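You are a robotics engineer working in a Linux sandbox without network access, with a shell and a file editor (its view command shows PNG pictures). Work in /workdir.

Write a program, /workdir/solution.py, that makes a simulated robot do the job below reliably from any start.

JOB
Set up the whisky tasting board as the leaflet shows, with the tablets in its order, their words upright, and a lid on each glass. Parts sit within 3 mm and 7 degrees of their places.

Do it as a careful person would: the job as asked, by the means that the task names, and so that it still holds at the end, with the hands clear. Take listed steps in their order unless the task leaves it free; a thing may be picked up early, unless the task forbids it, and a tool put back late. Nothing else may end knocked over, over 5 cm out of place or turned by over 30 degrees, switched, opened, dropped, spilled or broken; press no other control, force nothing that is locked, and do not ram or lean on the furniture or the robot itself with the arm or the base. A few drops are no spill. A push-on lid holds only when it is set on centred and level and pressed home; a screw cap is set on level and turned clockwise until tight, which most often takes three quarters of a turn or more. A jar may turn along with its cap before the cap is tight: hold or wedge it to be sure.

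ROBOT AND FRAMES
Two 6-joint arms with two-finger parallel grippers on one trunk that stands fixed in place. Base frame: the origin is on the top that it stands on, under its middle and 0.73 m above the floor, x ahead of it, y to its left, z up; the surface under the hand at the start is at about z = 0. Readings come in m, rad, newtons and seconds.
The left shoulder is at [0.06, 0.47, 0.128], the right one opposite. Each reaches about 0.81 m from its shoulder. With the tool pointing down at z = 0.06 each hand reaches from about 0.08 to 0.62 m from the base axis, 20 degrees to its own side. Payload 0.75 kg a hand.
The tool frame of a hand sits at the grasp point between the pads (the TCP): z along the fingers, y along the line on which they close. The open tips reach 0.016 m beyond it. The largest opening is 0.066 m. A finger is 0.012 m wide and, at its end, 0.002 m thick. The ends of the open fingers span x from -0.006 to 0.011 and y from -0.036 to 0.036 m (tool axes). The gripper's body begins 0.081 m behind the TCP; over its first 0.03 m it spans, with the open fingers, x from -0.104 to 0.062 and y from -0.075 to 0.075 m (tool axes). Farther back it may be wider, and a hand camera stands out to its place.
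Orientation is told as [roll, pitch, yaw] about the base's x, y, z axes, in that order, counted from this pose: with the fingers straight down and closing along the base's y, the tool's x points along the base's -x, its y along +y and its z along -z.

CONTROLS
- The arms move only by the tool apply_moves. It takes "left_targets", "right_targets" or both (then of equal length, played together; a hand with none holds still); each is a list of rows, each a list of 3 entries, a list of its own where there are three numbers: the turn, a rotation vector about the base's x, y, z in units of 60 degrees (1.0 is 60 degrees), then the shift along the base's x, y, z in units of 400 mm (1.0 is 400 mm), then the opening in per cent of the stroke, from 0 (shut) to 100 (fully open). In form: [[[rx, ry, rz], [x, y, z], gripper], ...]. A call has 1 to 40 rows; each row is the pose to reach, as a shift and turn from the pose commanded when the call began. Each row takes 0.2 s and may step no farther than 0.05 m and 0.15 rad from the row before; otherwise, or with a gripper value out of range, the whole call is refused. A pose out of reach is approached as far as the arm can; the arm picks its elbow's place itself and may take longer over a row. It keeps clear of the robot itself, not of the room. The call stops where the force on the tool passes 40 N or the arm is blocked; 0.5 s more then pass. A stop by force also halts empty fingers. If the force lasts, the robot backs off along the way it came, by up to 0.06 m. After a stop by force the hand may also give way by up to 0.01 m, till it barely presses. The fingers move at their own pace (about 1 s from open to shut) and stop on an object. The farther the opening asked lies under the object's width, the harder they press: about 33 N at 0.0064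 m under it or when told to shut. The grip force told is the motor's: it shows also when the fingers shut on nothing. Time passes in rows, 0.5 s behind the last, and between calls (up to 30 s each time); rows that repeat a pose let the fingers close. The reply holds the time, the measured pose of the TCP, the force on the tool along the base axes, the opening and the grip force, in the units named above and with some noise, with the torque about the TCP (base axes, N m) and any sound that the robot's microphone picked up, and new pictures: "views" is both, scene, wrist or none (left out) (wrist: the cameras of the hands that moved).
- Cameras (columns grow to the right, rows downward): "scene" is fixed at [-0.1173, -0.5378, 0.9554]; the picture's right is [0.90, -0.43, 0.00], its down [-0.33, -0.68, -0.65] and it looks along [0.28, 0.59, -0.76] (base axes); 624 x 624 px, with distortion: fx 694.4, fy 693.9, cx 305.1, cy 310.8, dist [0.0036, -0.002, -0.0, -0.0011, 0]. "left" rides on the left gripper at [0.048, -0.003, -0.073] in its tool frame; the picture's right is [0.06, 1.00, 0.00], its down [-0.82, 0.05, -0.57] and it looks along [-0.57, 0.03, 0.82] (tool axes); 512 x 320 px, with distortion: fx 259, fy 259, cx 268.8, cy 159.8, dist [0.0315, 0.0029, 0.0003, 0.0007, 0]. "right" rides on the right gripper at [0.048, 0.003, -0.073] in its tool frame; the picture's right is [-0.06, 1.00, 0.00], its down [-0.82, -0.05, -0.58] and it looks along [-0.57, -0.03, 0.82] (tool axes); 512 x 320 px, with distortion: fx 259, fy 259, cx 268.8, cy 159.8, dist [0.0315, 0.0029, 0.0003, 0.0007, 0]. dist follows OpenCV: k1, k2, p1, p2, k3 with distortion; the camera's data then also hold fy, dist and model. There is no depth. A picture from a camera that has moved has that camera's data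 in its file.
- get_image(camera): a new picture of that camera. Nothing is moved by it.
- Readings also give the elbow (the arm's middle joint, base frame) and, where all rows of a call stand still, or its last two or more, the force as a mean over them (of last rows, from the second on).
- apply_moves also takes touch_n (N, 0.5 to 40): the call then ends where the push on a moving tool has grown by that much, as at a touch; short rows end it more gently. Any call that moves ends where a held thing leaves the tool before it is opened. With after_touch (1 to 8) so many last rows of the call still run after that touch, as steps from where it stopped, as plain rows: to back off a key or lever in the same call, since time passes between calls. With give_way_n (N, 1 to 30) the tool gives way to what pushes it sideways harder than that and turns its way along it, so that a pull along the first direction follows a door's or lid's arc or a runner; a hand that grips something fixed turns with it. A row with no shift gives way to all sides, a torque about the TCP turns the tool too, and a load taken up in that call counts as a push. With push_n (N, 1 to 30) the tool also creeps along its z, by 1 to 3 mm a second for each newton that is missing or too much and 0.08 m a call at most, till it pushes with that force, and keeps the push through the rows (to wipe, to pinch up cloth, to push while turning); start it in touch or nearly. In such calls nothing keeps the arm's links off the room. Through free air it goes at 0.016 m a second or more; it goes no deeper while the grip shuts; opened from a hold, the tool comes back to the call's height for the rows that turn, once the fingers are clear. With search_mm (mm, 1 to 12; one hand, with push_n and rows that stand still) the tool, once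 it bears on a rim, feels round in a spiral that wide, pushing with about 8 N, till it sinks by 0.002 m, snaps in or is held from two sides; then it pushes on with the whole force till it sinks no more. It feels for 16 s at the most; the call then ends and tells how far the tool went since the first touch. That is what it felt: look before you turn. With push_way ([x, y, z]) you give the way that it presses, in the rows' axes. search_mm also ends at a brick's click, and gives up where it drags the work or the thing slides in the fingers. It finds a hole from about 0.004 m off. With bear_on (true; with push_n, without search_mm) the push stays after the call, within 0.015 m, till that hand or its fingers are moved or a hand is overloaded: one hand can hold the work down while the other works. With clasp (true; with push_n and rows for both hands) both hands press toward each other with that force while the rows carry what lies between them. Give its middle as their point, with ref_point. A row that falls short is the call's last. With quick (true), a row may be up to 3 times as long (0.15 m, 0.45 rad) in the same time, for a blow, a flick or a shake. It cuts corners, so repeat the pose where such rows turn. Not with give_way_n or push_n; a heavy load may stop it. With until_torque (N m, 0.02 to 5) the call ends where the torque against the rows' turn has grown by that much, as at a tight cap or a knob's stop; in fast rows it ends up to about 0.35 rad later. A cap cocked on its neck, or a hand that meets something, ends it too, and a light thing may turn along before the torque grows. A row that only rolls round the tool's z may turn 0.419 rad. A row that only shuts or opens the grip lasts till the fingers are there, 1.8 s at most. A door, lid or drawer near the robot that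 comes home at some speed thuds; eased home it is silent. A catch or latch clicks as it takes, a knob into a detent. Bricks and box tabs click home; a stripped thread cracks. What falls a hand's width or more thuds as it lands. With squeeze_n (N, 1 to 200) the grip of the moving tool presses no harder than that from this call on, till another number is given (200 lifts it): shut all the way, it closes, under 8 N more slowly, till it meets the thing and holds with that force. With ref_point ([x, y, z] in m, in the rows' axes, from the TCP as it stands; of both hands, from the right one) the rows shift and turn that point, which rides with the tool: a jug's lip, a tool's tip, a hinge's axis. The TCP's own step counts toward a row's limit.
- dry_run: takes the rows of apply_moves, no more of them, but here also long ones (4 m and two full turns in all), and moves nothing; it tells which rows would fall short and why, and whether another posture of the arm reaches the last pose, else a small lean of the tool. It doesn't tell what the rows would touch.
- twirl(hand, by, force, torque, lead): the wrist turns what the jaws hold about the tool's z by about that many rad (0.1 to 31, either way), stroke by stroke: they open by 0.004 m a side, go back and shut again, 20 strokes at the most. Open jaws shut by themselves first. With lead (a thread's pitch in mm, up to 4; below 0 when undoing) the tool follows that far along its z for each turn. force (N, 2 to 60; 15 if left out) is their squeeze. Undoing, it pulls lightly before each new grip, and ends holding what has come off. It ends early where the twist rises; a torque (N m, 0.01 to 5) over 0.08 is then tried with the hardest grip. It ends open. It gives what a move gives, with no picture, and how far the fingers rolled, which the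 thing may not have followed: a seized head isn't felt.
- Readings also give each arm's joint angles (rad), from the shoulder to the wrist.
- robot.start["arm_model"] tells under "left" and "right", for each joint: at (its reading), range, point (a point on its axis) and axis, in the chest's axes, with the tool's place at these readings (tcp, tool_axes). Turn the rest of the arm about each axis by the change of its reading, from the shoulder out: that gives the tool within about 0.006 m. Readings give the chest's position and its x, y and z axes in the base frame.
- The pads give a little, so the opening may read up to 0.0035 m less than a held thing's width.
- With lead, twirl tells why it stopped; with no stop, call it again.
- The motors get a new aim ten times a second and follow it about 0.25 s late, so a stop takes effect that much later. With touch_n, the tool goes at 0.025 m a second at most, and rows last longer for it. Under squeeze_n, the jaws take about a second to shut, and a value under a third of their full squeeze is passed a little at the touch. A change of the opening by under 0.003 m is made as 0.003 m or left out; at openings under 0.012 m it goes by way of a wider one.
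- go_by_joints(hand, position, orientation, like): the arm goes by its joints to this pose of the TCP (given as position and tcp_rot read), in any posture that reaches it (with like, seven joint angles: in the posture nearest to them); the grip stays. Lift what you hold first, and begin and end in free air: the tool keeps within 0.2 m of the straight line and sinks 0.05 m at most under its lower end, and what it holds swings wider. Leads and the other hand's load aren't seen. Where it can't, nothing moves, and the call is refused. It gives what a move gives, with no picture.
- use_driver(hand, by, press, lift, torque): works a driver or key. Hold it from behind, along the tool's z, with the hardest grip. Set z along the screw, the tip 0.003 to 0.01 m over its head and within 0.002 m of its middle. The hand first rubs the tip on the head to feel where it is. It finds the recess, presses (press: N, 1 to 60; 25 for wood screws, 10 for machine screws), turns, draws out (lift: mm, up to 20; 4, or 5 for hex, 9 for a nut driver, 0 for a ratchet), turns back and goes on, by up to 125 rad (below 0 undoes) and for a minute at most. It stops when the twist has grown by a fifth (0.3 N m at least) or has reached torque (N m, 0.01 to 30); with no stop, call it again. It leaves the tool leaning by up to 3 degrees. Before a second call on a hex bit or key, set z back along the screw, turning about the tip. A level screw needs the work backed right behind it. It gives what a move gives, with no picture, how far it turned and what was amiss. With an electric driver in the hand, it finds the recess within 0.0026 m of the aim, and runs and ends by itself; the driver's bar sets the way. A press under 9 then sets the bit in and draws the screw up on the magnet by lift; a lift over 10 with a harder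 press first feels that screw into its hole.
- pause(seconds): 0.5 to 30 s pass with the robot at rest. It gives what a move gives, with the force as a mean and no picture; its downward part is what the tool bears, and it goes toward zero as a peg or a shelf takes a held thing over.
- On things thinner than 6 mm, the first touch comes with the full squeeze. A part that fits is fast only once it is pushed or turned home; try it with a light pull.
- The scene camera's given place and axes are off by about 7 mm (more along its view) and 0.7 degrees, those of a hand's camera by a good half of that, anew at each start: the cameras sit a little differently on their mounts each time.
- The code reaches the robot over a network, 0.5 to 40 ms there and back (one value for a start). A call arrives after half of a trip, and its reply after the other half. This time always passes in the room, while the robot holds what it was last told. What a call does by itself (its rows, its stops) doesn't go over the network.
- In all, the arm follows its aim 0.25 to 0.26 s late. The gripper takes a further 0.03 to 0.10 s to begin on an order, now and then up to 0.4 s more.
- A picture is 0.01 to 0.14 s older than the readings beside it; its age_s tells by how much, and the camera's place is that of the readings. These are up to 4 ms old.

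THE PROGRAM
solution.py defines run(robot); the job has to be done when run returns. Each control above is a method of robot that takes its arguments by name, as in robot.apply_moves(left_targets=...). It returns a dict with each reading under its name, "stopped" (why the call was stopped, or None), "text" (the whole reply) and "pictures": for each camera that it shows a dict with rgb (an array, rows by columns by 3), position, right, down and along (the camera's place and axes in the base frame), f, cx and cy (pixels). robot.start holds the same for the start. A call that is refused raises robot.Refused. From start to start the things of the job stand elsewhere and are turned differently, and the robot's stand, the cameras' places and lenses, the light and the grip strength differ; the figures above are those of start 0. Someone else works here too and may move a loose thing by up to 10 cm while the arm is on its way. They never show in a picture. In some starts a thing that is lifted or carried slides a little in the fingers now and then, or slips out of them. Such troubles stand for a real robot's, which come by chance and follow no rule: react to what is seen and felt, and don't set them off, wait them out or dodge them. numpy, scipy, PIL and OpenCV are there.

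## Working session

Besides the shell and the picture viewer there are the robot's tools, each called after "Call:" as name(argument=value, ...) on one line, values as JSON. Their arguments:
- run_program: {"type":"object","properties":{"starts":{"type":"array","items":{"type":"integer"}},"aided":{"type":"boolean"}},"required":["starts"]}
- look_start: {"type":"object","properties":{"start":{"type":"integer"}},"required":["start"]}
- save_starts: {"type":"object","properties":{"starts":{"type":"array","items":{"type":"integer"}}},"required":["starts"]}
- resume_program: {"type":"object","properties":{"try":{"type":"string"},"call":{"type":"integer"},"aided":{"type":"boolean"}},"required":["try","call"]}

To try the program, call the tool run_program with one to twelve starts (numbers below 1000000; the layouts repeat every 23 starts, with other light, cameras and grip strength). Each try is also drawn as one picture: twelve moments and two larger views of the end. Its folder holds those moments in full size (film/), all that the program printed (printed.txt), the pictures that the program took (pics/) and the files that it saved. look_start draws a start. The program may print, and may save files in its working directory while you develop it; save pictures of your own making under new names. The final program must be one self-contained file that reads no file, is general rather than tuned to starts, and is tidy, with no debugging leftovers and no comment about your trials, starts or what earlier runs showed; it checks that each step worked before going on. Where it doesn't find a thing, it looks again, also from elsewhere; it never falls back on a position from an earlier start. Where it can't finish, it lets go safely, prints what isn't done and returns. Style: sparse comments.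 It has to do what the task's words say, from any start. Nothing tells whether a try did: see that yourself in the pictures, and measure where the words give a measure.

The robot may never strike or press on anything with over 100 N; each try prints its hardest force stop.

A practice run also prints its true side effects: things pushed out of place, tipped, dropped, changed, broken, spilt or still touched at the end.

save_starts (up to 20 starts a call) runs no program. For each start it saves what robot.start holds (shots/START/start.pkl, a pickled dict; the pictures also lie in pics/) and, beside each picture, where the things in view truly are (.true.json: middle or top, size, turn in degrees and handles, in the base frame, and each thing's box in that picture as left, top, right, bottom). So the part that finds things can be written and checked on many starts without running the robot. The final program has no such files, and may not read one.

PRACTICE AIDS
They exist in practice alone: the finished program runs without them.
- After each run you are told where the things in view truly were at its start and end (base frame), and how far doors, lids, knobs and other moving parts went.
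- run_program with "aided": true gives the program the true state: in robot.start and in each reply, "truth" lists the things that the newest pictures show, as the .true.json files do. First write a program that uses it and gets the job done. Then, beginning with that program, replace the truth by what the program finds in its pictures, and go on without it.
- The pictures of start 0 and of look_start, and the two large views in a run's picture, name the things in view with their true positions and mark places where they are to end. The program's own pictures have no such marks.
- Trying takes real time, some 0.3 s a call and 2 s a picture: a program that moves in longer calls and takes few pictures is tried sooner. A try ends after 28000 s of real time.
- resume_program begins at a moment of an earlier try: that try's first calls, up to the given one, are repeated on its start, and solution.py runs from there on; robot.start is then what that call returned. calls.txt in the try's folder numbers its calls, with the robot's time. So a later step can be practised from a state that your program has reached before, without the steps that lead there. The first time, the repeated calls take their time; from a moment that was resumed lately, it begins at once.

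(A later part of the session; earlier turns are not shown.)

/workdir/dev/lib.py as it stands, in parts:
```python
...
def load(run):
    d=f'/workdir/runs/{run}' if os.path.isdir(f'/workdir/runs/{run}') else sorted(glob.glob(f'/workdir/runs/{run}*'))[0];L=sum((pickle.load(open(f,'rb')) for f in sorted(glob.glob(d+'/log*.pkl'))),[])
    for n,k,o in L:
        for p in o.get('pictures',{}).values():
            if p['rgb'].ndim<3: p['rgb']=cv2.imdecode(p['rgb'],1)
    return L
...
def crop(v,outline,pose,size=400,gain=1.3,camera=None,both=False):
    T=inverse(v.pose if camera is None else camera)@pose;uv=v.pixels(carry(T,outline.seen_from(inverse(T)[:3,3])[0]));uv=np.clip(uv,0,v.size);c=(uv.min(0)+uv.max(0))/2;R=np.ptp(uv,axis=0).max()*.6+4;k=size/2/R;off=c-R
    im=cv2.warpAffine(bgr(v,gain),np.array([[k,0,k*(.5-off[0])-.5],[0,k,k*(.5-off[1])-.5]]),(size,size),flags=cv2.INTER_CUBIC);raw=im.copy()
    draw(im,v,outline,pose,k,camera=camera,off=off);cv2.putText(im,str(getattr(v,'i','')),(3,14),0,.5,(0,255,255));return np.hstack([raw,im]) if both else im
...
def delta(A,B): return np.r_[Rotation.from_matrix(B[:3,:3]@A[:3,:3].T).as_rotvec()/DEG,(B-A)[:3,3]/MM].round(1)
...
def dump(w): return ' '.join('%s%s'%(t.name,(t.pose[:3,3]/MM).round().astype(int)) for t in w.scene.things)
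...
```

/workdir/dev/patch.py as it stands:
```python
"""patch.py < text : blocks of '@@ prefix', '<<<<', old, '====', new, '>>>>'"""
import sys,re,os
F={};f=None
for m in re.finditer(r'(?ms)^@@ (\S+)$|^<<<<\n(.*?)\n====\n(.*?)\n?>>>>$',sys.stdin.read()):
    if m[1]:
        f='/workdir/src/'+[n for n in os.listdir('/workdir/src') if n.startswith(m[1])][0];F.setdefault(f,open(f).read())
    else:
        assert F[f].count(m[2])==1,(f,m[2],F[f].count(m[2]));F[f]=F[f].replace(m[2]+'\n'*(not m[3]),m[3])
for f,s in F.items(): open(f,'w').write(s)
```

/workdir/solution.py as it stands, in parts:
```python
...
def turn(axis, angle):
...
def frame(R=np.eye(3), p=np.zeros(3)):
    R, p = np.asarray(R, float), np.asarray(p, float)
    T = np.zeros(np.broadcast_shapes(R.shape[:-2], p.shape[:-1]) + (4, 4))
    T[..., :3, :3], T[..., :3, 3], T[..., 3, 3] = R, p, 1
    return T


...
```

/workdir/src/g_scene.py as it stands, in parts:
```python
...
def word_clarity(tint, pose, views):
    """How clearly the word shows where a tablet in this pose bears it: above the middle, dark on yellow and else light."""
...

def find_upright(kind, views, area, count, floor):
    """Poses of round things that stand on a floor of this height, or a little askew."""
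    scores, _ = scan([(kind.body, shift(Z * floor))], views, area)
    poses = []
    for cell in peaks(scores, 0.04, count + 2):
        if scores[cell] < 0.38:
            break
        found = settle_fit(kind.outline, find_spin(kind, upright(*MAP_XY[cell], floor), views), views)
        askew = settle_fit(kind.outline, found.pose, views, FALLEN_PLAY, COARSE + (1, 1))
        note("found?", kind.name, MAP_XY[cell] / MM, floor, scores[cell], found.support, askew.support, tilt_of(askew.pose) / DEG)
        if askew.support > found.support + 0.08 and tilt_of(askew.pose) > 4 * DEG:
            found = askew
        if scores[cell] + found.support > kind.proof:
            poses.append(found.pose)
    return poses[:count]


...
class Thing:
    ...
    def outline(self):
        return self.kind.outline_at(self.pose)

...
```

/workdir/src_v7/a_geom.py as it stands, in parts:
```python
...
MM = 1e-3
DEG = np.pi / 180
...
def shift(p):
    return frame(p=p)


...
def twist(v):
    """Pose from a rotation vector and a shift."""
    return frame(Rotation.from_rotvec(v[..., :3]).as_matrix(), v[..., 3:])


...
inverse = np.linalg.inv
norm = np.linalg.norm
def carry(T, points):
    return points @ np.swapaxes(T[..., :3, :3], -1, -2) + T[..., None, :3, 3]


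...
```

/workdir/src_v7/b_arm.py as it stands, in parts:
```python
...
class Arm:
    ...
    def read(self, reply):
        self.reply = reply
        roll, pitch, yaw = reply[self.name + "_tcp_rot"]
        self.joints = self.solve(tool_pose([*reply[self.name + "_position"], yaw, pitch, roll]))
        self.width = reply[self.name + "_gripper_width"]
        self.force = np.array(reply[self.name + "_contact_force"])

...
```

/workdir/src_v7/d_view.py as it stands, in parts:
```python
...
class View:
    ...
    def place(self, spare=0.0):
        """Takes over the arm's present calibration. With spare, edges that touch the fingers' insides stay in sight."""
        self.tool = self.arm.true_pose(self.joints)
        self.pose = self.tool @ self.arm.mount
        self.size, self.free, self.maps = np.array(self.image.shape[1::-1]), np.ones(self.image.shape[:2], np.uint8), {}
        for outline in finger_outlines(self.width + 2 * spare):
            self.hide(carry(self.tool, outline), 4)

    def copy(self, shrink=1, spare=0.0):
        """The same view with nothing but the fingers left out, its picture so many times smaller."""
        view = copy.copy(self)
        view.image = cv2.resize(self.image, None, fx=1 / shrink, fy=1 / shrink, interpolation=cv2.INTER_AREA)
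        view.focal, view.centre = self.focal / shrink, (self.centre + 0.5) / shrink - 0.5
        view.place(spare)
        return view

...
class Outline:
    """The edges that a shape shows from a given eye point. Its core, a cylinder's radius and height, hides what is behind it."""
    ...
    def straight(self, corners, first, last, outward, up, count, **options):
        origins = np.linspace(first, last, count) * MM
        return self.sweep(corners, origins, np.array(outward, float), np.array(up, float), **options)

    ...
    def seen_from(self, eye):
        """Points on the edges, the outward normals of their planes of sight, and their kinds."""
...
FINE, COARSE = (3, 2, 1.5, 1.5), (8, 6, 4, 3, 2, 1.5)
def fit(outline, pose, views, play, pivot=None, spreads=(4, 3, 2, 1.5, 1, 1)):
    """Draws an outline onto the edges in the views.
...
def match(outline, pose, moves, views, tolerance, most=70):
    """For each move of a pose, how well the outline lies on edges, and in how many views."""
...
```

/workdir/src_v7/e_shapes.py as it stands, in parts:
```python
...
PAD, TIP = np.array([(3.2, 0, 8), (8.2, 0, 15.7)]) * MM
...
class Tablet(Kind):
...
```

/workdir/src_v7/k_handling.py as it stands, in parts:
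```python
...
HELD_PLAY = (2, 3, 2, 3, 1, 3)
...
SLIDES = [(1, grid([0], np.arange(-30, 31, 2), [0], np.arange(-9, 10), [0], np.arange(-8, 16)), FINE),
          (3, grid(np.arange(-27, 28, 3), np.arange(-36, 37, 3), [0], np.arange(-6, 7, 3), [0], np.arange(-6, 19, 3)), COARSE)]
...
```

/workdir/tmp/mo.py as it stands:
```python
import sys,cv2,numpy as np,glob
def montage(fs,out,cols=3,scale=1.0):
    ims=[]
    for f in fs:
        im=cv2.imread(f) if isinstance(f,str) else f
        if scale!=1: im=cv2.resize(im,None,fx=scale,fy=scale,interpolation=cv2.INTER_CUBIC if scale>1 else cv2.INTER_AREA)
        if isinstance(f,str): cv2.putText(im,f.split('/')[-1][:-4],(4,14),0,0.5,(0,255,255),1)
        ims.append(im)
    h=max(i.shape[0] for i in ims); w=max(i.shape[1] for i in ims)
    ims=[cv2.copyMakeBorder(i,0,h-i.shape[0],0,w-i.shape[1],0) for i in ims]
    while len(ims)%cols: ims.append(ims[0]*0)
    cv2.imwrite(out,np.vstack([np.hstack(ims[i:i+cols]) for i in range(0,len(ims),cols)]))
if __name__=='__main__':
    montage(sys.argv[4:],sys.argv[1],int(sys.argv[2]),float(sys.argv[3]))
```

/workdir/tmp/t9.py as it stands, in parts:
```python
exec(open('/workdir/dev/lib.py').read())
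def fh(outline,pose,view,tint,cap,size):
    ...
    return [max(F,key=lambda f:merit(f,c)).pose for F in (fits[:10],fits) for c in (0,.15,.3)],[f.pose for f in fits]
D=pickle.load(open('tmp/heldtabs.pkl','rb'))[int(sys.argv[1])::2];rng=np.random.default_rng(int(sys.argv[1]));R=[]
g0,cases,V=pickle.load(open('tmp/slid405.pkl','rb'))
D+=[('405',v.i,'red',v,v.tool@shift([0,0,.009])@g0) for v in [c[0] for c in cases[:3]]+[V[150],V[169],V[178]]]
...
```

```bash
cd /workdir && cat > tmp/t10.py <<'E'
exec(open('/workdir/dev/lib.py').read())
def fh(outline,pose,view,tint):
    view = view.copy(spare=3 * MM)
    pivot = view.tool @ shift(PAD)
    points = outline.seen_from((inverse(pose) @ view.pose)[:3, 3])[0]
    fits = [fit(outline, pose, [view], HELD_PLAY, pivot, spreads) for spreads in ((1.5, 1.5, 1.5), FINE)]
    for shrink, steps, spreads in SLIDES:
        moves = pivot @ twist(steps * np.repeat([DEG, MM], 3)) @ inverse(pivot)
        total, sight = match(outline, pose, moves, [view.copy(shrink, 3 * MM)], 2)
        scores = total / (sight + 0.1 * shrink - 0.05)
        for _ in range(6 + 2 * shrink):
            pick = scores.argmax()
            scores[norm((steps - steps[pick]) * [0.5, 0.5, 0, 1, 0, 1], axis=1) < 2.5 + shrink / 2] = 0
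            fits.append(fit(outline, moves[pick] @ pose, [view], HELD_PLAY, pivot, spreads))
    pol=[fit(outline,f.pose,[view],HELD_PLAY,pivot,(1.5,1,1)) for f in fits]
    desc=lambda f:(f.closeness,f.count,norm(carry(f.pose - pose, points), axis=1).mean()/MM,word_clarity(tint,f.pose,[view]),f.pose)
    return [desc(f) for f in fits],[desc(f) for f in pol]
part=int(sys.argv[1])
D=pickle.load(open('tmp/heldtabs.pkl','rb'))[part::2];rng=np.random.default_rng(part);R=[]
g0,cases,V=pickle.load(open('tmp/slid405.pkl','rb'))
D+=[('405',v.i,'red',v,v.tool@shift([0,0,.009])@g0) for v in [c[0] for c in cases[:3]]+[V[150],V[169],V[178]]]
for run,i,tint,v,P in D:
    v.image=np.float32(v.image);v.place(3*MM);pv=v.tool@shift(PAD)
    for k in range(3):
        s=np.array([0,rng.normal()*7*k,0,rng.normal()*2.5*k,0,-rng.uniform(4,12)]) if k<2 else rng.normal(size=6)*[.3,1,.3,.5,.2,.7]
        start=pv@twist(s*np.repeat([DEG,MM],3))@inverse(pv)@P
        R.append((run,i,tint,k,s,P,start,pv,*fh(Tablet.in_hand,start,v,tint)))
    v.image=None
pickle.dump(R,open(f'tmp/t10_{part}.pkl','wb'))
E
(OMP_NUM_THREADS=1 python3 tmp/t10.py 0 & OMP_NUM_THREADS=1 python3 tmp/t10.py 1; wait) 2>&1 | tail -5; ls -la tmp/t10_*
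```

```text
-rw-r--r-- 1 agent agent 4163892 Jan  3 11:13 tmp/t10_0.pkl
-rw-r--r-- 1 agent agent 4164319 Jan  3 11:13 tmp/t10_1.pkl
```

```bash
cd /workdir && cat > tmp/t11.py <<'E'
exec(open('/workdir/dev/lib.py').read())
R=sum((pickle.load(open(f'tmp/t10_{p}.pkl','rb')) for p in (0,1)),[])
E_=np.array([[0,0,0],[0,0,.044]])
def ev(rate,pcap,wcap,pol,stop=0.6,wg=1):
    out=np.zeros((3,4),int)
    for run,i,tint,k,s,P,start,pv,F,G in R:
        H=G if pol==2 else F
        m=np.array([c*min(n/(0.85*H[0][1]+1),1)-min(rate*mv,pcap)+np.clip(wg*w,0,wcap) for c,n,mv,w,_ in H])
        b=m[:10].argmax()
        if H[b][0]<=stop: b=m.argmax()
        T=(G if pol else F)[b][4]
        e=norm(carry(T-P,E_),axis=1).max()/MM
        d=(inverse(P)@T)[:3,3]/MM   # error of the lower edge in the tablet's frame
        out[k]+=[e>3,e>7,abs(d[0])>1.5 or abs(d[1])>1.5,abs(d[1])>3]
    return out
print(len(R)//3)
for a in [(.025,.15,0,0),(.025,.15,.15,0),(.025,.15,.15,1),(.025,.15,.15,2),(.05,.15,.15,0),(.05,.15,.15,2),(.05,.12,.15,0),(.05,.1,.15,0),(.05,.07,.15,0),(.035,.1,.15,0),(.025,.1,.15,0),(.05,.1,.25,0),(.05,.1,.15,0,.7),(.05,.1,.15,0,1),(.05,.1,.15,0,.6,2),(.05,.1,.15,2,.7,2)]:
    print(a,*ev(*a))
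E
python3 tmp/t11.py
```

```text
270
(0.025, 0.15, 0, 0) [40 21 27 11] [41 24 31 19] [1 0 0 0]
(0.025, 0.15, 0.15, 0) [31 14 19  4] [28 11 18  9] [2 1 1 0]
(0.025, 0.15, 0.15, 1) [31 15 21  4] [28 13 19  9] [2 1 2 0]
(0.025, 0.15, 0.15, 2) [31 14 19  4] [28 16 23 10] [3 1 3 1]
(0.05, 0.15, 0.15, 0) [28 12 17  4] [23  8 14  8] [4 1 2 0]
(0.05, 0.15, 0.15, 2) [24 10 16  4] [22 13 17  8] [5 3 5 0]
(0.05, 0.12, 0.15, 0) [28 12 17  4] [22  8 14  8] [7 2 4 0]
(0.05, 0.1, 0.15, 0) [28 12 17  4] [21  8 13  7] [9 3 6 1]
(0.05, 0.07, 0.15, 0) [27 11 17  4] [21  8 13  7] [17  4  9  1]
(0.035, 0.1, 0.15, 0) [28 12 17  4] [22  8 14  8] [7 2 4 0]
(0.025, 0.1, 0.15, 0) [28 12 17  4] [24  8 15  8] [7 2 4 0]
(0.05, 0.1, 0.25, 0) [27  9 16  4] [22  9 14  7] [9 3 6 1]
(0.05, 0.1, 0.15, 0, 0.7) [27 11 17  4] [21  8 13  7] [9 3 6 1]
(0.05, 0.1, 0.15, 0, 1) [26  9 15  3] [29 10 16  7] [9 3 6 1]
(0.05, 0.1, 0.15, 0, 0.6, 2) [28 12 17  4] [22 10 15  8] [8 2 5 1]
(0.05, 0.1, 0.15, 2, 0.7, 2) [25 12 18  4] [20 12 16  7] [12  6 10  1]
```

```bash
cd /workdir && cat > tmp/t12.py <<'E'
exec(open('/workdir/dev/lib.py').read())
R=sum((pickle.load(open(f'tmp/t10_{p}.pkl','rb')) for p in (0,1)),[])
D={(r,i):v for r,i,t,v,P in pickle.load(open('tmp/heldtabs.pkl','rb'))}
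E_=np.array([[0,0,0],[0,0,.044]]);I=[]
for run,i,tint,k,s,P,start,pv,H,G in R:
    m=np.array([c*min(n/(0.85*H[0][1]+1),1)-min(.05*mv,.15)+np.clip(w,0,.15) for c,n,mv,w,_ in H])
    b=m[:10].argmax()
    if H[b][0]<=.6: b=m.argmax()
    e=norm(carry(H[b][4]-P,E_),axis=1).max()/MM
    if k==2 and e>3 and (run,i) in D:
        print(run,i,tint,np.array(H[0][:4]),np.array(H[b][:4]),delta(P,H[b][4]))
        v=D[run,i];v.image=np.float32(v.image);v.place(3*MM)
        I+=[np.hstack([crop(v,Tablet.in_hand,P,both=True,gain=2),crop(v,Tablet.in_hand,H[b][4],gain=2)])[100:300]]
montage(I,'tmp/a.png',1)
E
python3 tmp/t12.py
```

```text
027_start225 90 yellow [ 0.75 65.    1.87  0.21] [ 0.87 61.    8.13  0.16] [-0.3  1.2  0.1  2.  -1.   6.7]
027_start225 195 blue [ 0.76 62.    0.82  0.42] [ 0.88 57.    5.81  0.33] [ 0.2  1.  -0.1  1.7 -0.8  5.9]
030_start5 353 blue [ 0.72 68.    2.61  0.62] [ 0.89 59.    6.58  0.53] [ 1.1  2.2 -0.4  1.7 -1.5  5.7]
030_start7 259 blue [ 0.58 64.    0.76  0.61] [ 0.88 60.    5.09  0.52] [ 0.7  2.1 -0.5  1.6 -0.9  4.5]
```

View /workdir/tmp/a.png

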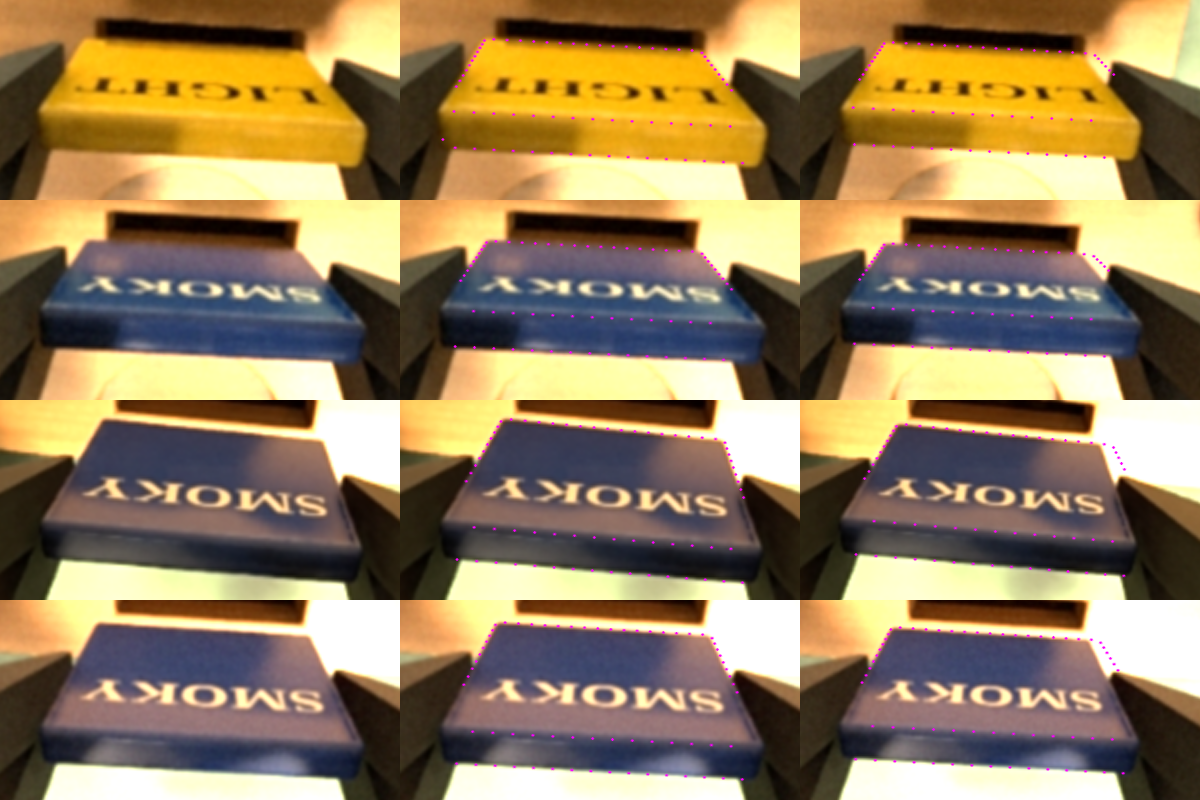

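```bash
cd /workdir && grep -n "def tablet_outline" -A16 src/e_shapes.py; sed -i 's/min(.05\*mv/min(.025*mv/' tmp/t12.py; python3 tmp/t12.py
```

```text
141:def tablet_outline(bottom):
142-    """The edges of a tablet that stands this deep in a slot."""
143-    def section(a, b):
144-        return (np.array([(1, -1), (1, 1), (-1, 1), (-1, -1), (1, -1), (1, 1)]) * [a - 0.35, b - 0.35]).tolist()
145-
146-    outline = Outline().straight(section(22, 3), (0, 0, bottom + 2), (0, 0, 42), X, Y, 14)
147-    for corners, run, outward, count in ((section(3, 22), 20 * X, Y, 16), (section(22, 22), 1.5 * Y, X, 2)):
148-        outline.straight(corners[:4], 22 * Z - run, 22 * Z + run, outward, Z, count, inner=True)
149-        if not bottom:
150-            outline.straight(corners[2:], 22 * Z - run, 22 * Z + run, outward, Z, count)
151-    return outline
152-
153-
154-class Tablet(Kind):
155-    name, height = "tablet", 44 * MM
156-    sites = [site(31, 43, 54, (X, -X)), site(34, 43, 52, (X, -X), TIP), site(22, 43, 52, (Z, -Z), TIP)]
157-    falls, lying, righting = [(0, 0), (25, 0), (45, 0), (60, 0), (75, 0), (90, 0), (22, 90), (45, 90)], (90, 0), 0
027_start225 90 yellow [ 0.75 65.    1.87  0.21] [ 0.87 61.    8.13  0.16] [-0.3  1.2  0.1  2.  -1.   6.7]
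030_start7 259 blue [ 0.58 64.    0.76  0.61] [ 0.88 60.    5.09  0.52] [ 0.7  2.1 -0.5  1.6 -0.9  4.5]
```

View /workdir/tmp/a.png

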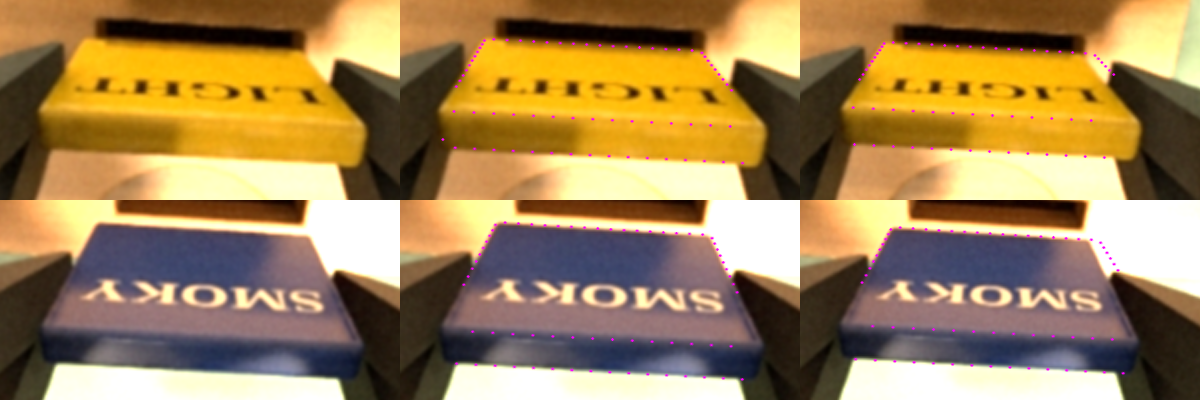

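```bash
cd /workdir && python3 - <<'E'
s=open('tmp/t10.py').read()
s=s.replace("part=int(sys.argv[1])","""part=int(sys.argv[1]);NS,TH=int(sys.argv[2]),float(sys.argv[3])
def tablet_outline(bottom):
    def section(a, b):
        return (np.array([(1, -1), (1, 1), (-1, 1), (-1, -1), (1, -1), (1, 1)]) * [a - 0.35, b - 0.35]).tolist()
    outline = Outline().straight(section(22, 3), (0, 0, bottom + 2), (0, 0, 42), X, Y, NS)
    for corners, run, outward, count in ((section(TH, 22), 20 * X, Y, 16), (section(22, 22), 1.5 * Y, X, 2)):
        outline.straight(corners[:4], 22 * Z - run, 22 * Z + run, outward, Z, count, inner=True)
        if not bottom:
            outline.straight(corners[2:], 22 * Z - run, 22 * Z + run, outward, Z, count)
    return outline
Tablet.in_hand=tablet_outline(0)""").replace("tmp/t10_{part}.pkl","tmp/t10_{part}_{NS}_{TH}.pkl")
open('tmp/t13.py','w').write(s)
s=open('tmp/t11.py').read().replace("t10_{p}.pkl","t10_{p}_{sys.argv[1]}.pkl")
s=s[:s.index("for a in")]+"""print('closeness',np.mean([r[8][0][0] for r in R if r[3]==2]))
for a in [(.025,.15,0,0),(.025,.15,.15,0),(.025,.15,.25,0),(.025,.15,.15,0,.7),(.035,.15,.15,0),(.05,.15,.15,0)]:
    print(a,*ev(*a))
"""
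open('tmp/t14.py','w').write(s)
E
export OMP_NUM_THREADS=1
for c in "26 3.0" "14 3.3" "26 3.3"; do (python3 tmp/t13.py 0 $c & python3 tmp/t13.py 1 $c; wait) 2>&1 | tail -3; echo $c; python3 tmp/t14.py ${c/ /_}; done
```

```text
26 3.0
270
closeness 0.8384970631814103
(0.025, 0.15, 0, 0) [13  6  9  2] [23 14 17 12] [0 0 0 0]
(0.025, 0.15, 0.15, 0) [9 2 4 0] [17 10 12  7] [0 0 0 0]
(0.025, 0.15, 0.25, 0) [10  2  4  0] [17 10 12  7] [1 0 0 0]
(0.025, 0.15, 0.15, 0, 0.7) [9 2 4 0] [16  9 11  6] [0 0 0 0]
(0.035, 0.15, 0.15, 0) [10  2  4  0] [16  9 11  7] [0 0 0 0]
(0.05, 0.15, 0.15, 0) [9 2 3 0] [15  9 10  7] [0 0 0 0]
14 3.3
270
closeness 0.8011687210402022
(0.025, 0.15, 0, 0) [72 14 32  5] [78 21 42 13] [15  0  7  0]
(0.025, 0.15, 0.15, 0) [30  4 19  2] [41 10 27  5] [9 0 6 0]
(0.025, 0.15, 0.25, 0) [30  3 18  2] [42 11 28  6] [12  0  7  0]
(0.025, 0.15, 0.15, 0, 0.7) [32  5 20  2] [41  9 28  5] [9 0 6 0]
(0.035, 0.15, 0.15, 0) [27  2 17  1] [39  9 27  6] [5 0 4 0]
(0.05, 0.15, 0.15, 0) [27  2 17  1] [39  9 27  6] [7 0 4 0]
Still running in the background as job /tmp/bash_jobs.1000/5a82d48977d8 (pid 7093).
```

```bash
cd /workdir && while [ ! -f /tmp/bash_jobs.1000/5a82d48977d8/rc ]; do sleep 3; done; tail -9 /tmp/bash_jobs.1000/5a82d48977d8/stdout; export OMP_NUM_THREADS=1
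for c in "38 3.0"; do (python3 tmp/t13.py 0 $c & python3 tmp/t13.py 1 $c; wait) 2>&1 | tail -3; echo $c; python3 tmp/t14.py ${c/ /_}; done
```

```text
26 3.3
270
closeness 0.8204443384166826
(0.025, 0.15, 0, 0) [34  6  9  0] [47 13 22  8] [5 0 1 0]
(0.025, 0.15, 0.15, 0) [10  1  4  0] [24 11 16  8] [4 0 1 0]
(0.025, 0.15, 0.25, 0) [14  1  5  0] [26 11 16  8] [4 0 1 0]
(0.025, 0.15, 0.15, 0, 0.7) [10  1  4  0] [24 11 16  8] [4 0 1 0]
(0.035, 0.15, 0.15, 0) [13  2  7  0] [22  9 14  6] [3 0 2 0]
(0.05, 0.15, 0.15, 0) [13  2  7  0] [19  8 13  6] [3 0 2 0]
38 3.0
270
closeness 0.8477589810026733
(0.025, 0.15, 0, 0) [10  7  4  1] [18 11 13 10] [0 0 0 0]
(0.025, 0.15, 0.15, 0) [7 2 2 0] [12  7  9  5] [0 0 0 0]
(0.025, 0.15, 0.25, 0) [8 3 2 0] [11  7  8  5] [2 0 0 0]
(0.025, 0.15, 0.15, 0, 0.7) [7 2 2 0] [11  6  8  4] [0 0 0 0]
(0.035, 0.15, 0.15, 0) [6 1 2 0] [12  7  8  5] [0 0 0 0]
(0.05, 0.15, 0.15, 0) [6 1 2 0] [11  7  8  5] [0 0 0 0]
```

```bash
cd /workdir && grep -n "in_hand\|tint" src/*.py | cut -c1-190; cat src/j_lookout.py
```

```text
src/e_shapes.py:96:    in_hand = Outline().tube(ring(20.55, 125.4), 0, 60, DARK_LINE).tube(ring(7.9, 43.7), 0, 30, THIN_LINE).flank(BOWL, 12, ANY_LINE)
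src/e_shapes.py:111:    body = outline = in_hand = (Outline().rims(FLANGE, 48, inner=True)
src/e_shapes.py:135:    outline = in_hand = jug_wall().tube(JUG_LIP, 0, 60).tube(JUG_HANDLE, 3.2, 14)
src/e_shapes.py:161:    side_outline = in_hand = tablet_outline(0)
src/g_scene.py:40:def has_tint(colours, tint):
src/g_scene.py:42:    return (cast @ unit(np.array(TINTS[tint])) > np.maximum(0.22, 0.92 * norm(cast, axis=-1))) & (colours.max(-1) > 45)
src/g_scene.py:45:def is_tinted(tint, pose, views):
src/g_scene.py:46:    """Whether a tablet in this pose shows its tint from end to end. But for this, an empty slot would pass for a tablet."""
src/g_scene.py:47:    tinted = total = 0
src/g_scene.py:50:        tinted += (shown & has_tint(colours, tint)).sum(1)
src/g_scene.py:52:    return all(tinted >= 0.2 * total)
src/g_scene.py:104:def word_clarity(tint, pose, views):
src/g_scene.py:113:    return total / weights * (-1 if tint == "yellow" else 1)
src/g_scene.py:116:def find_word(tint, pose, views):
src/g_scene.py:120:    return max(poses, key=lambda pose: word_clarity(tint, pose, near) + 0.05 * pose[2, 2])
src/g_scene.py:157:def find_racked(tint, views, area):
src/g_scene.py:158:    """The pose of the tablet of this tint, found by its top edge. The face toward the robot is its front."""
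src/g_scene.py:159:    shares, counts = vote(views, RACK_FLOOR + Tablet.height, lambda view, colours: has_tint(colours, tint))
src/g_scene.py:166:        note("tablet?", tint, MAP_XY[cell] / MM, scores[cell], found.support)
src/g_scene.py:187:    """The tints of the tablets in the leaflet's picture of the finished board, or None."""
src/g_scene.py:193:    agreement = {order: min(unit(cast) @ unit(np.array(TINTS[tint])) * min(norm(cast) / 0.25, 1) for cast, tint in zip(casts, order))
src/g_scene.py:222:Place = namedtuple("Place", "name kind tint local under")
src/g_scene.py:231:    tablets = [Place(tint + " tablet", Tablet, tint, local(Tablet, x, SLOT_ROW), None) for x, tint in zip(STATIONS, order)]
src/g_scene.py:240:    def __init__(self, kind, pose, tint=None):
src/g_scene.py:241:        self.kind, self.pose, self.tint = kind, pose, tint
src/g_scene.py:242:        self.name = "%s %s" % (tint, kind.name) if tint else kind.name
src/g_scene.py:290:    def lacking(self, kind, tint=None):
src/g_scene.py:291:        wanted, known = ([(item.kind, item.tint) for item in items].count((kind, tint)) for items in (self.places, self.things))
src/j_lookout.py:76:        for tint in TINTS:
src/j_lookout.py:77:            for pose in find_racked(tint, views, WORK_AREA & (counts > 1)) if scene.lacking(Tablet, tint) else []:
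src/j_lookout.py:78:                scene.add(Thing(Tablet, pose, tint))
src/j_lookout.py:84:        for tint in TINTS:
src/j_lookout.py:85:            if scene.lacking(Tablet, tint):
src/j_lookout.py:86:                shares = [vote(views, height * MM, lambda _, colours: has_tint(colours, tint))[0] for height in (6, 18, 30, 45)]
src/j_lookout.py:90:                    scene.add(Thing(Tablet, find_word(tint, pose, views), tint))
src/j_lookout.py:120:        if thing.kind is Tablet and len(views) > 1 and not is_tinted(thing.tint, found.pose, views):
src/j_lookout.py:170:                thing = Thing(place.kind, scene.goal(place), place.tint)
src/j_lookout.py:172:                if len(near) > 1 and scene.lacking(place.kind, place.tint) and self.refit(thing, near, -0.12):
src/k_handling.py:119:        outline = thing.kind.in_hand if seen_from_above(thing) else thing.kind.side_outline
src/l_job.py:97:        fitting = [thing for thing in loose if (thing.kind, thing.tint) == (place.kind, place.tint)]


# ---------------------------------------------------------------- keeping track

WORK_AREA = ((MAP_XY > [0, -0.28]) & (MAP_XY < [0.66, 0.62])).all(-1)


class Lookout(Hands):
    """Finds the things, and finds them again."""

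    def calibrate(self, views):
        """Finds the board and, from it, the errors of both arms. Adds the views that this takes."""
        guesses = guess_board(views)
        results = [sight_board(view, guesses, True) for view in views]
        flips = [flip for flip, _ in results]
        flip = int(flips.count(1) > flips.count(0))
        sightings = [seen for way, seen in results if way == flip]
        if len(sightings) < 2:
            raise Trouble("the board was not found")
        for arm in self.arms:
            more = self.look_at_board(arm, guesses[flip], 7)
            sightings += [sight_board(view, [guesses[flip]], True)[1] for view in more]
            views += more
        fingers = [sight_fingers([view for view in views if view.arm is arm]) for arm in self.arms]
        board = calibrate(self.arms, guesses[flip], [s for s in sightings if s], fingers)
        for view in views:
            view.place()
        sightings = [sight_board(view, [board], False)[1] for view in views]
        self.scene.board = calibrate(self.arms, board, [s for s in sightings if s], fingers)
        for view in views:
            view.place()

    def read_leaflet(self, views):
        """Finds the table's walls and the leaflets, and reads the order of the tablets."""
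        scene = self.scene
        learn_table(views)
        table = vote(views, 0.0, is_table)[0]
        leaflets = find_leaflets(views, table)
        order = next(filter(None, (read_order(leaflet, views) for leaflet in leaflets)), None)
        if order is None:
            raise Trouble("the leaflet could not be read")
        scene.back, scene.left = MAP_X[(table > 0.5).sum(1) > 10].max(), MAP_Y[(table > 0.5).sum(0) > 30].max()
        scene.fixed = [solid.moved(leaflet) for leaflet in leaflets for solid in LEAFLET_SOLIDS]
        scene.places = board_places(order, scene.board[1, 0] < 0)
        self.leaflet_line = min(leaflet[0, 3] for leaflet in leaflets)

    def survey(self):
        """Looks round till the board, the leaflet and all parts are found."""
        scene, views = self.scene, []
        for last in (False, False, True):
            views += self.look_round()
            try:
                if scene.board is None:
                    self.calibrate(views)
                if not scene.places:
                    self.read_leaflet(views)
            except Trouble:
                if last:
                    raise
                continue
            self.find_rack(views)
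            self.find_missing(views)
            if scene.complete():
                break
        table, counts = vote(views, 0.0, is_table)
        before = (MAP_XY[..., 0] > 0.03) & (MAP_XY[..., 0] < self.leaflet_line)
        scene.obstacles = find_obstacles(views, self.free(12 * MM) & (counts > 1) & (table < 0.3) & before)
        scene.unknown = []
        note("STATE", dump(self))

    def free(self, margin, without=()):
        return self.scene.free(margin, [solid for arm in self.arms for solid in arm.base], without)

    def find_rack(self, views):
        scene, (_, counts) = self.scene, vote(views, 0.0, is_table)
        for tint in TINTS:
            for pose in find_racked(tint, views, WORK_AREA & (counts > 1)) if scene.lacking(Tablet, tint) else []:
                scene.add(Thing(Tablet, pose, tint))
                scene.fixed.append(Solid(pose, -RACK_FLOOR, 0.01, 0, (0.036, 0.016)))

    def find_missing(self, views):
        scene, (_, counts) = self.scene, vote(views, 0.0, is_table)
        seen = WORK_AREA & (counts > 1)
        for tint in TINTS:
            if scene.lacking(Tablet, tint):
                shares = [vote(views, height * MM, lambda _, colours: has_tint(colours, tint))[0] for height in (6, 18, 30, 45)]
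                area = seen & (blur(np.max(shares, 0), 2) > 0.3) & cells_clear(scene.parts(), 0)
                floors = [(0, area), (9 * MM, area), (18 * MM, area), (BOARD_TOP * MM, area & scene.over_board(0))]
                for pose in find_fallen(Tablet, views, floors, Tablet.falls)[:1]:
                    scene.add(Thing(Tablet, find_word(tint, pose, views), tint))

        def admit(kind, poses):
            for pose in poses:
                alone = all(gap(pose, thing.pose) > 25 * MM for thing in scene.things if thing.kind is kind)
                alone &= gaps_at(scene.parts(), pose[None], kind.balls)[0] > -10 * MM
                if scene.lacking(kind) and alone and (kind is not Lid or is_brass(pose, steep_views(views, pose[:3, 3]))):
                    scene.add(Thing(kind, pose))

        for floor, area in ((0, self.free(8 * MM)), (BOARD_TOP * MM, scene.over_board(0) & cells_clear(scene.parts(), 8 * MM))):
            for kind in filter(scene.lacking, (Glass, Lid, Jug)):
                admit(kind, find_upright(kind, views, area & seen, scene.lacking(kind), floor))
        for glass in [thing for thing in scene.things if thing.kind is Glass and thing.place and scene.lacking(Lid)]:
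            admit(Lid, find_fallen(Lid, views, [(glass.pose[2, 3] + LID_SEAT, ~cells_clear(glass.solids(), 0))], Lid.falls))
        for kind in filter(scene.lacking, (Glass, Lid, Jug)):
            alike = [solid for thing in scene.things if thing.kind in (kind, Glass) for solid in thing.solids()]
            area, bare = seen & (counts > 2) & cells_clear(alike, 14 * MM) & self.free(-12 * MM), self.free(22 * MM)
            floors = [(0, area & bare), (0, area & ~bare), (19 * MM, area & scene.over_board(0.05))]
            admit(kind, find_fallen(kind, views, floors[:1], [kind.lying]))
            if scene.lacking(kind):
                admit(kind, find_fallen(kind, views, floors, kind.falls))

    def refit(self, thing, views, leeway=0.0):
        """Corrects the pose of a resting thing; tells whether it shows there."""
        fits = [fit(thing.outline, thing.pose, views, (0.3, 0.3, 3, 3, 3, 1), shift(thing.middle), spreads)
                for spreads in (FINE, COARSE)]
        found = fits[int(fits[1].support > fits[0].support + 0.05)]
        note("refit", thing.name, [round(float(f.support), 2) for f in fits], found.count, delta(thing.pose, found.pose), mark(views[0], thing.outline, found.pose) if views else "")
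        if thing.kind is Lid and len(views) > 1 and not is_brass(found.pose, views):
            return False
        if thing.kind is Tablet and len(views) > 1 and not is_tinted(thing.tint, found.pose, views):
            return False
        if found.support > thing.kind.least:
            thing.pose = found.pose
        return found.support > thing.kind.least - leeway

    def settle(self, thing, place, board, play=6 * MM):
        """Counts a thing as placed if it shows in the place; the hole then fixes it better than sight does."""
        local = inverse(board) @ thing.pose
        goal = min(turned_alike(thing.kind, place.local), key=lambda T: abs(wrap(yaw_of(T) - yaw_of(local))))
        error = abs(untwist(inverse(goal) @ local))
        note("PLACED", thing.name, delta(board @ goal, thing.pose))
        thing.place = None
        if norm(error[3:5]) < play and error[5] < 6 * MM and norm(error[:3 if thing.kind.heading else 2]) < 5 * DEG:
            thing.pose, thing.place = self.scene.board @ goal, place

    def follow_board(self, views):
        """Finds the board anew if it does not show where it was; tells whether it is known now."""
        def fitted(guess):
            return fit(BOARD_OUTLINE, guess, views, (0.1, 0.1, 4, 10, 10, 0.5), spreads=COARSE)

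        views = [view.copy() for view in views]
        for view in views:
            self.scene.mask(view)
        found = fitted(self.scene.board)
        note("board again", found.support, found.count, delta(self.scene.board, found.pose))
        if found.count < 150:
            return True
        if found.support < 0.65:
            found = max(found, *map(fitted, guess_board(views)), key=lambda found: found.support)
        if found.support > 0.55:
            self.scene.move_board(found.pose)
        return found.support > 0.55

    def look_again(self, spot):
        """Checks what is where, first round a spot, then everywhere till nothing is missing."""
        scene = self.scene
        for attempt in range(3):
            if attempt == 0:
                arm = min(self.arms, key=lambda arm: norm(arm.shoulder[:2] - spot[:2]))
                views = self.look_over(arm, spot * [1, 1, 0] + grid(*[np.arange(-0.12, 0.13, 0.03)] * 2, [0, 0.125]), 7)
            else:
                views = self.look_round()
            if not self.follow_board(views):
                continue
            for thing in list(scene.things):
                near = steep_views(views, thing.middle)
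                if len(near) > 1 and not thing.place and (thing.fallen or not self.refit(thing, near, 0.05)):
                    scene.things.remove(thing)
            for place in scene.open_places():
                thing = Thing(place.kind, scene.goal(place), place.tint)
                near = steep_views(views, thing.middle)
                if len(near) > 1 and scene.lacking(place.kind, place.tint) and self.refit(thing, near, -0.12):
                    scene.things.append(thing)
                    self.settle(thing, place, scene.board)
            self.find_missing(views)
            note("STATE", dump(self))
            if scene.complete():
                return

    def inspect(self):
        """Looks whether the parts still sit in their places. A glass is vouched for by its lid."""
        scene = self.scene
        things = [thing for thing in scene.things if thing.kind is not Glass]
        self.focus = scene.board[:3, 3]
        arm = min(self.arms, key=lambda arm: norm(arm.shoulder - self.focus))
        views = self.look_over(arm, np.array([thing.middle for thing in things]), 6, (0.22, 0.33))
        if not self.follow_board(views):
            raise Trouble("the board is not where it was")
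        for thing in things:
            near = steep_views(views, thing.middle, 4)
            if near and not self.refit(thing, near, 0.05):
                scene.things.remove(thing)
            else:
                self.settle(thing, thing.place, scene.board, 3.5 * MM)
        if not scene.complete():
            raise Trouble("a part has left its place")
```

```bash
cd /workdir && python3 dev/patch.py <<'E'
@@ e_
<<<<
def tablet_outline(bottom):
    """The edges of a tablet that stands this deep in a slot."""
====
def tablet_outline(bottom, side_count=14):
    """The edges of a tablet that stands this deep in a slot."""
>>>>
<<<<
(0, 0, 42), X, Y, 14)
====
(0, 0, 42), X, Y, side_count)
>>>>
<<<<
    side_outline = in_hand = tablet_outline(0)
====
    side_outline = tablet_outline(0)
    in_hand = tablet_outline(0, 38)
>>>>
@@ k_
<<<<
def fit_held(outline, pose, view):
====
def fit_held(outline, pose, view, tint):
>>>>
<<<<
        return found.closeness * min(found.count / (0.85 * fits[0].count + 1), 1) - min(0.025 * moved / MM, 0.15)
====
        word = np.clip(word_clarity(tint, found.pose, [view]), 0, 0.15) if tint else 0
        return found.closeness * min(found.count / (0.85 * fits[0].count + 1), 1) + word - min(0.025 * moved / MM, 0.15)
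>>>>
<<<<
inverse(thing.bias), view)
====
inverse(thing.bias), view, thing.tint)
>>>>
E
grep -l find_word tmp/*.py dev/*.py; ls dev; sed -n 1,40p src/g_scene.py; cat dev/judge.py
```

```text
tmp/final_v7.py
tmp/t3.py
build.py
ev.py
fake.py
joints.py
judge.py
lib.py
lint.py
patch.py
pics.py
show.py
sum.py
wrap.py


# ---------------------------------------------------------------- finding things

TINTS = {"yellow": (0.1, -1), "red": (1, 0.05), "blue": (-0.2, 1)}
NEUTRAL_HUE = np.array([0.08, -0.25])
RESTING_PLAY = (0.2, 0.2, 6, 4, 4, 1.5)
FALLEN_PLAY = (5, 5, 6, 4, 4, 4)
RACK_FLOOR = 5 * MM


def learn_table(views):
    """Takes the commonest hue that each camera sees before the robot for the table's."""
    points = grid(np.arange(0.1, 0.5, 0.01), np.arange(-0.2, 0.5, 0.01), [0])[None]
    for arm in {view.arm for view in views}:
        seen = [colours_at(view, points, 0.55) for view in views if view.arm is arm]
        arm.table_hue = np.median(hues(np.vstack([colours[shown] for colours, shown in seen])), 0)


def is_table(view, colours):
    return norm(hues(colours) - view.arm.table_hue, axis=-1) < 0.13


def is_paper(view, colours):
    red, blue = np.moveaxis(hues(colours) - view.arm.table_hue, -1, 0)
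    return (blue > 0.08) & (red < 0.25) & (colours[..., 1] > 110)


def is_brass(pose, views):
    """Whether a lid in this pose shows its colour or its glare. But for this, the rim of a bare glass would pass for a lid."""
    dull = total = 0
    for view in views:
        colours, shown = colours_at(view, carry(pose, np.stack([circle(14, 8, 12), circle(19, 8, 12)]) * MM))
        blue = (hues(colours) - view.arm.table_hue)[..., 1]
        dull += (shown & (blue > -0.35) & (blue < 0.2) & (colours[..., 1] < 205)).sum()
        total += shown.sum()
    return dull <= 0.55 * total


def has_tint(colours, tint):
"""stdin lines: start bx by byaw | then in the reply's order: glass lid yellow(yaw) glass lid red(yaw) glass lid blue(yaw) jug(yaw), mm"""
import sys,numpy as np
for l in sys.stdin:
    v=list(map(float,l.split()));s=int(v[0]);b=np.array(v[1:3]);a=v[3];v=v[4:]
    G=[v[i*7:i*7+2] for i in range(3)];Ld=[v[i*7+2:i*7+4] for i in range(3)];T=[v[i*7+4:i*7+7] for i in range(3)];J=v[21:24];best=None
    for da in np.linspace(-.5,.5,11):
        c,n=np.cos(np.radians(a+da)),np.sin(np.radians(a+da));loc=lambda p:np.array([[c,n],[-n,c]])@(np.array(p[:2])-b)
        e=lambda P:max(min(np.hypot(*(loc(p)-[x,18])) for x in(-125,-45,35)) for p in P)
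        r=[e(G),e(Ld),max(np.hypot(*(loc(p)-[x,-40])) for p,x in zip(T,(-125,-45,35))),np.hypot(*(loc(J)-[133,0]))]
        if da==0: nom=r
        if best is None or sum(np.square(r))<sum(np.square(best)): best=r
    print(s,'glass/lid/tablet/jug mm',np.round(nom,1),'best',np.round(best,1),'turns',[int((p[2]-a+180)%360-180) for p in T+[J]])
```

```bash
cd /workdir && cat tmp/t3.py; timeout 400 python3 tmp/t3.py 2>&1 | tail -30
```

```text
exec(open('/workdir/dev/lib.py').read())
cases=[]
fw=find_word
def find_word(pose,views):
    cases.append((pose,views,cur));return pose
for run,L in (('029_start3',[('yellow',95,112),('red',160,175),('red',208,222),('red',251,264)]),('029_start0',[('yellow',97,113),('red',215,231),('blue',313,329)]),('029_start1',[('yellow',94,110),('red',164,180),('blue',230,246)]),('029_start4',[('yellow',93,109),('red',230,246),('blue',294,310)])):
    J=surveyed(run);S=J.scene
    for tint,lo,hi in L:
        old=list(S.things);S.things=[t for t in S.things if t.tint!=tint];cur=tint;n=len(cases)
        J.find_missing([v for i,v in J.V.items() if lo<i<=hi]);del cases[n+1:];S.things=old
out=[]
for pose,views,tint in cases:
    vs=steep_views(views,middle_of(Tablet.side_outline,pose))
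    for v in vs: v.o=None;v.maps={};v.arm.robot=None;v.arm.reply=None
    out.append((pose,vs,tint))
pickle.dump(out,open("tmp/words.pkl","wb"))
fallen? tablet [(0.86, [284.0, 304.0, 1.0], 0), (0.85, [284.0, 304.0, 1.0], 0), (0.85, [284.0, 304.0, 1.0], 0), (0.85, [284.0, 304.0, 1.0], 1)]
Traceback (most recent call last):
  File "/workdir/tmp/t3.py", line 10, in <module>
    J.find_missing([v for i,v in J.V.items() if lo<i<=hi]);del cases[n+1:];S.things=old
    ~~~~~~~~~~~~~~^^^^^^^^^^^^^^^^^^^^^^^^^^^^^^^^^^^^^^^^
  File "/workdir/src/j_lookout.py", line 90, in find_missing
    scene.add(Thing(Tablet, find_word(tint, pose, views), tint))
                            ~~~~~~~~~^^^^^^^^^^^^^^^^^^^
TypeError: find_word() takes 2 positional arguments but 3 were given
```

```bash
cd /workdir && cat > tmp/t15.py <<'E'
exec(open('/workdir/dev/lib.py').read())
new=find_word
s=open('src_v7/g_scene.py').read();exec(s[s.index('def find_word'):s.index('def find_upright')]);old=find_word
for pose,vs,tint in pickle.load(open('tmp/words.pkl','rb')):
    m=shift(Z*.022);P=pose@m@frame(turn(1,np.arange(4)*np.pi/2))@inverse(m)
    print(tint,np.allclose(old(tint,pose,vs),new(tint,pose,vs)),np.array([word_clarity(tint,p,vs) for p in P]))
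E
python3 tmp/t15.py; python3 dev/build.py final && python3 dev/lint.py; md5sum solution.py; cp solution.py tmp/final_v8.py; rm -rf src_v8; cp -r src src_v8; diff tmp/final_v7.py solution.py
```

```text
yellow True [ 0.16 -0.03  0.07 -0.01]
red True [ 0.16 -0.01 -0.03 -0.07]
red True [0.03 0.   0.02 0.52]
red True [0.02 0.01 0.02 0.48]
yellow True [ 0.01  0.18 -0.01 -0.01]
red True [0.36 0.02 0.   0.02]
blue True [ 0.04  0.01 -0.04  0.76]
yellow True [ 0.14  0.03  0.02 -0.  ]
red True [ 0.12  0.02 -0.07 -0.  ]
blue True [ 0.27 -0.03 -0.02 -0.05]
yellow True [ 0.18  0.01 -0.02  0.02]
red True [ 0.1   0.08 -0.06  0.  ]
blue True [-0.01  0.49  0.03  0.01]
2147 lines
unused local is_wood view
long [] blank runs 0 trailing 0
[]
17f8a7ebb579e498c0bd5a483e99aacb  solution.py
882c882
< def tablet_outline(bottom):
---
> def tablet_outline(bottom, side_count=14):
887c887
<     outline = Outline().straight(section(22, 3), (0, 0, bottom + 2), (0, 0, 42), X, Y, 14)
---
>     outline = Outline().straight(section(22, 3), (0, 0, bottom + 2), (0, 0, 42), X, Y, side_count)
902c902,903
<     side_outline = in_hand = tablet_outline(0)
---
>     side_outline = tablet_outline(0)
>     in_hand = tablet_outline(0, 38)
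1147,1157c1148,1157
< def find_word(tint, pose, views):
<     """Turns a tablet in its plane till its word is where it shows: above the middle, dark on yellow and else light."""
<     def clarity(pose):
<         total, weights = 0.0, 1e-4
<         for view in steep_views(views, middle_of(Tablet.side_outline, pose)):
<             facing = unit((inverse(pose) @ view.pose)[:3, 3])[1]
<             rows = grid((24, 26, 31, 33, 38, 39), [3 * np.sign(facing)], range(-12, 13, 2))[:, ::-1].reshape(3, -1, 3) * MM
<             colours, shown = colours_at(view, carry(pose, rows))
<             weight = shown.all() * facing ** 4
<             total, weights = total + weight * np.log(colours.mean((1, 2)) + 15) @ [-1, 2, -1], weights + weight
<         return total / weights * (-1 if tint == "yellow" else 1) + 0.05 * pose[2, 2]
---
> def word_clarity(tint, pose, views):
>     """How clearly the word shows where a tablet in this pose bears it: above the middle, dark on yellow and else light."""
>     total, weights = 0.0, 0.004
>     for view in views:
>         facing = unit((inverse(pose) @ view.pose)[:3, 3])[1]
>         rows = grid((24, 26, 31, 33, 38, 39), [3 * np.sign(facing)], range(-12, 13))[:, ::-1].reshape(3, -1, 3) * MM
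>         colours, shown = colours_at(view, carry(pose, rows), -1)
>         weight = shown.all() * facing ** 4
>         total, weights = total + weight * np.log(colours.mean((1, 2)) + 15) @ [-1, 2, -1], weights + weight
>     return total / weights * (-1 if tint == "yellow" else 1)
1159,1160c1159,1164
<     middle = shift(Z * Tablet.height / 2)
<     return max(pose @ middle @ frame(turn(1, np.arange(4) * np.pi / 2)) @ inverse(middle), key=clarity)
---
> 
> def find_word(tint, pose, views):
>     """Turns a tablet in its plane till its word is where it shows."""
>     near, middle = steep_views(views, middle_of(Tablet.side_outline, pose)), shift(Z * Tablet.height / 2)
>     poses = pose @ middle @ frame(turn(1, np.arange(4) * np.pi / 2)) @ inverse(middle)
>     return max(poses, key=lambda pose: word_clarity(tint, pose, near) + 0.05 * pose[2, 2])
1736c1740
< def fit_held(outline, pose, view):
---
> def fit_held(outline, pose, view, tint):
1745c1749,1750
<         return found.closeness * min(found.count / (0.85 * fits[0].count + 1), 1) - min(0.025 * moved / MM, 0.15)
---
>         word = np.clip(word_clarity(tint, found.pose, [view]), 0, 0.15) if tint else 0
>         return found.closeness * min(found.count / (0.85 * fits[0].count + 1), 1) + word - min(0.025 * moved / MM, 0.15)
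1839c1844
<         found = fit_held(outline, thing.pose @ inverse(thing.bias), view)
---
>         found = fit_held(outline, thing.pose @ inverse(thing.bias), view, thing.tint)
```

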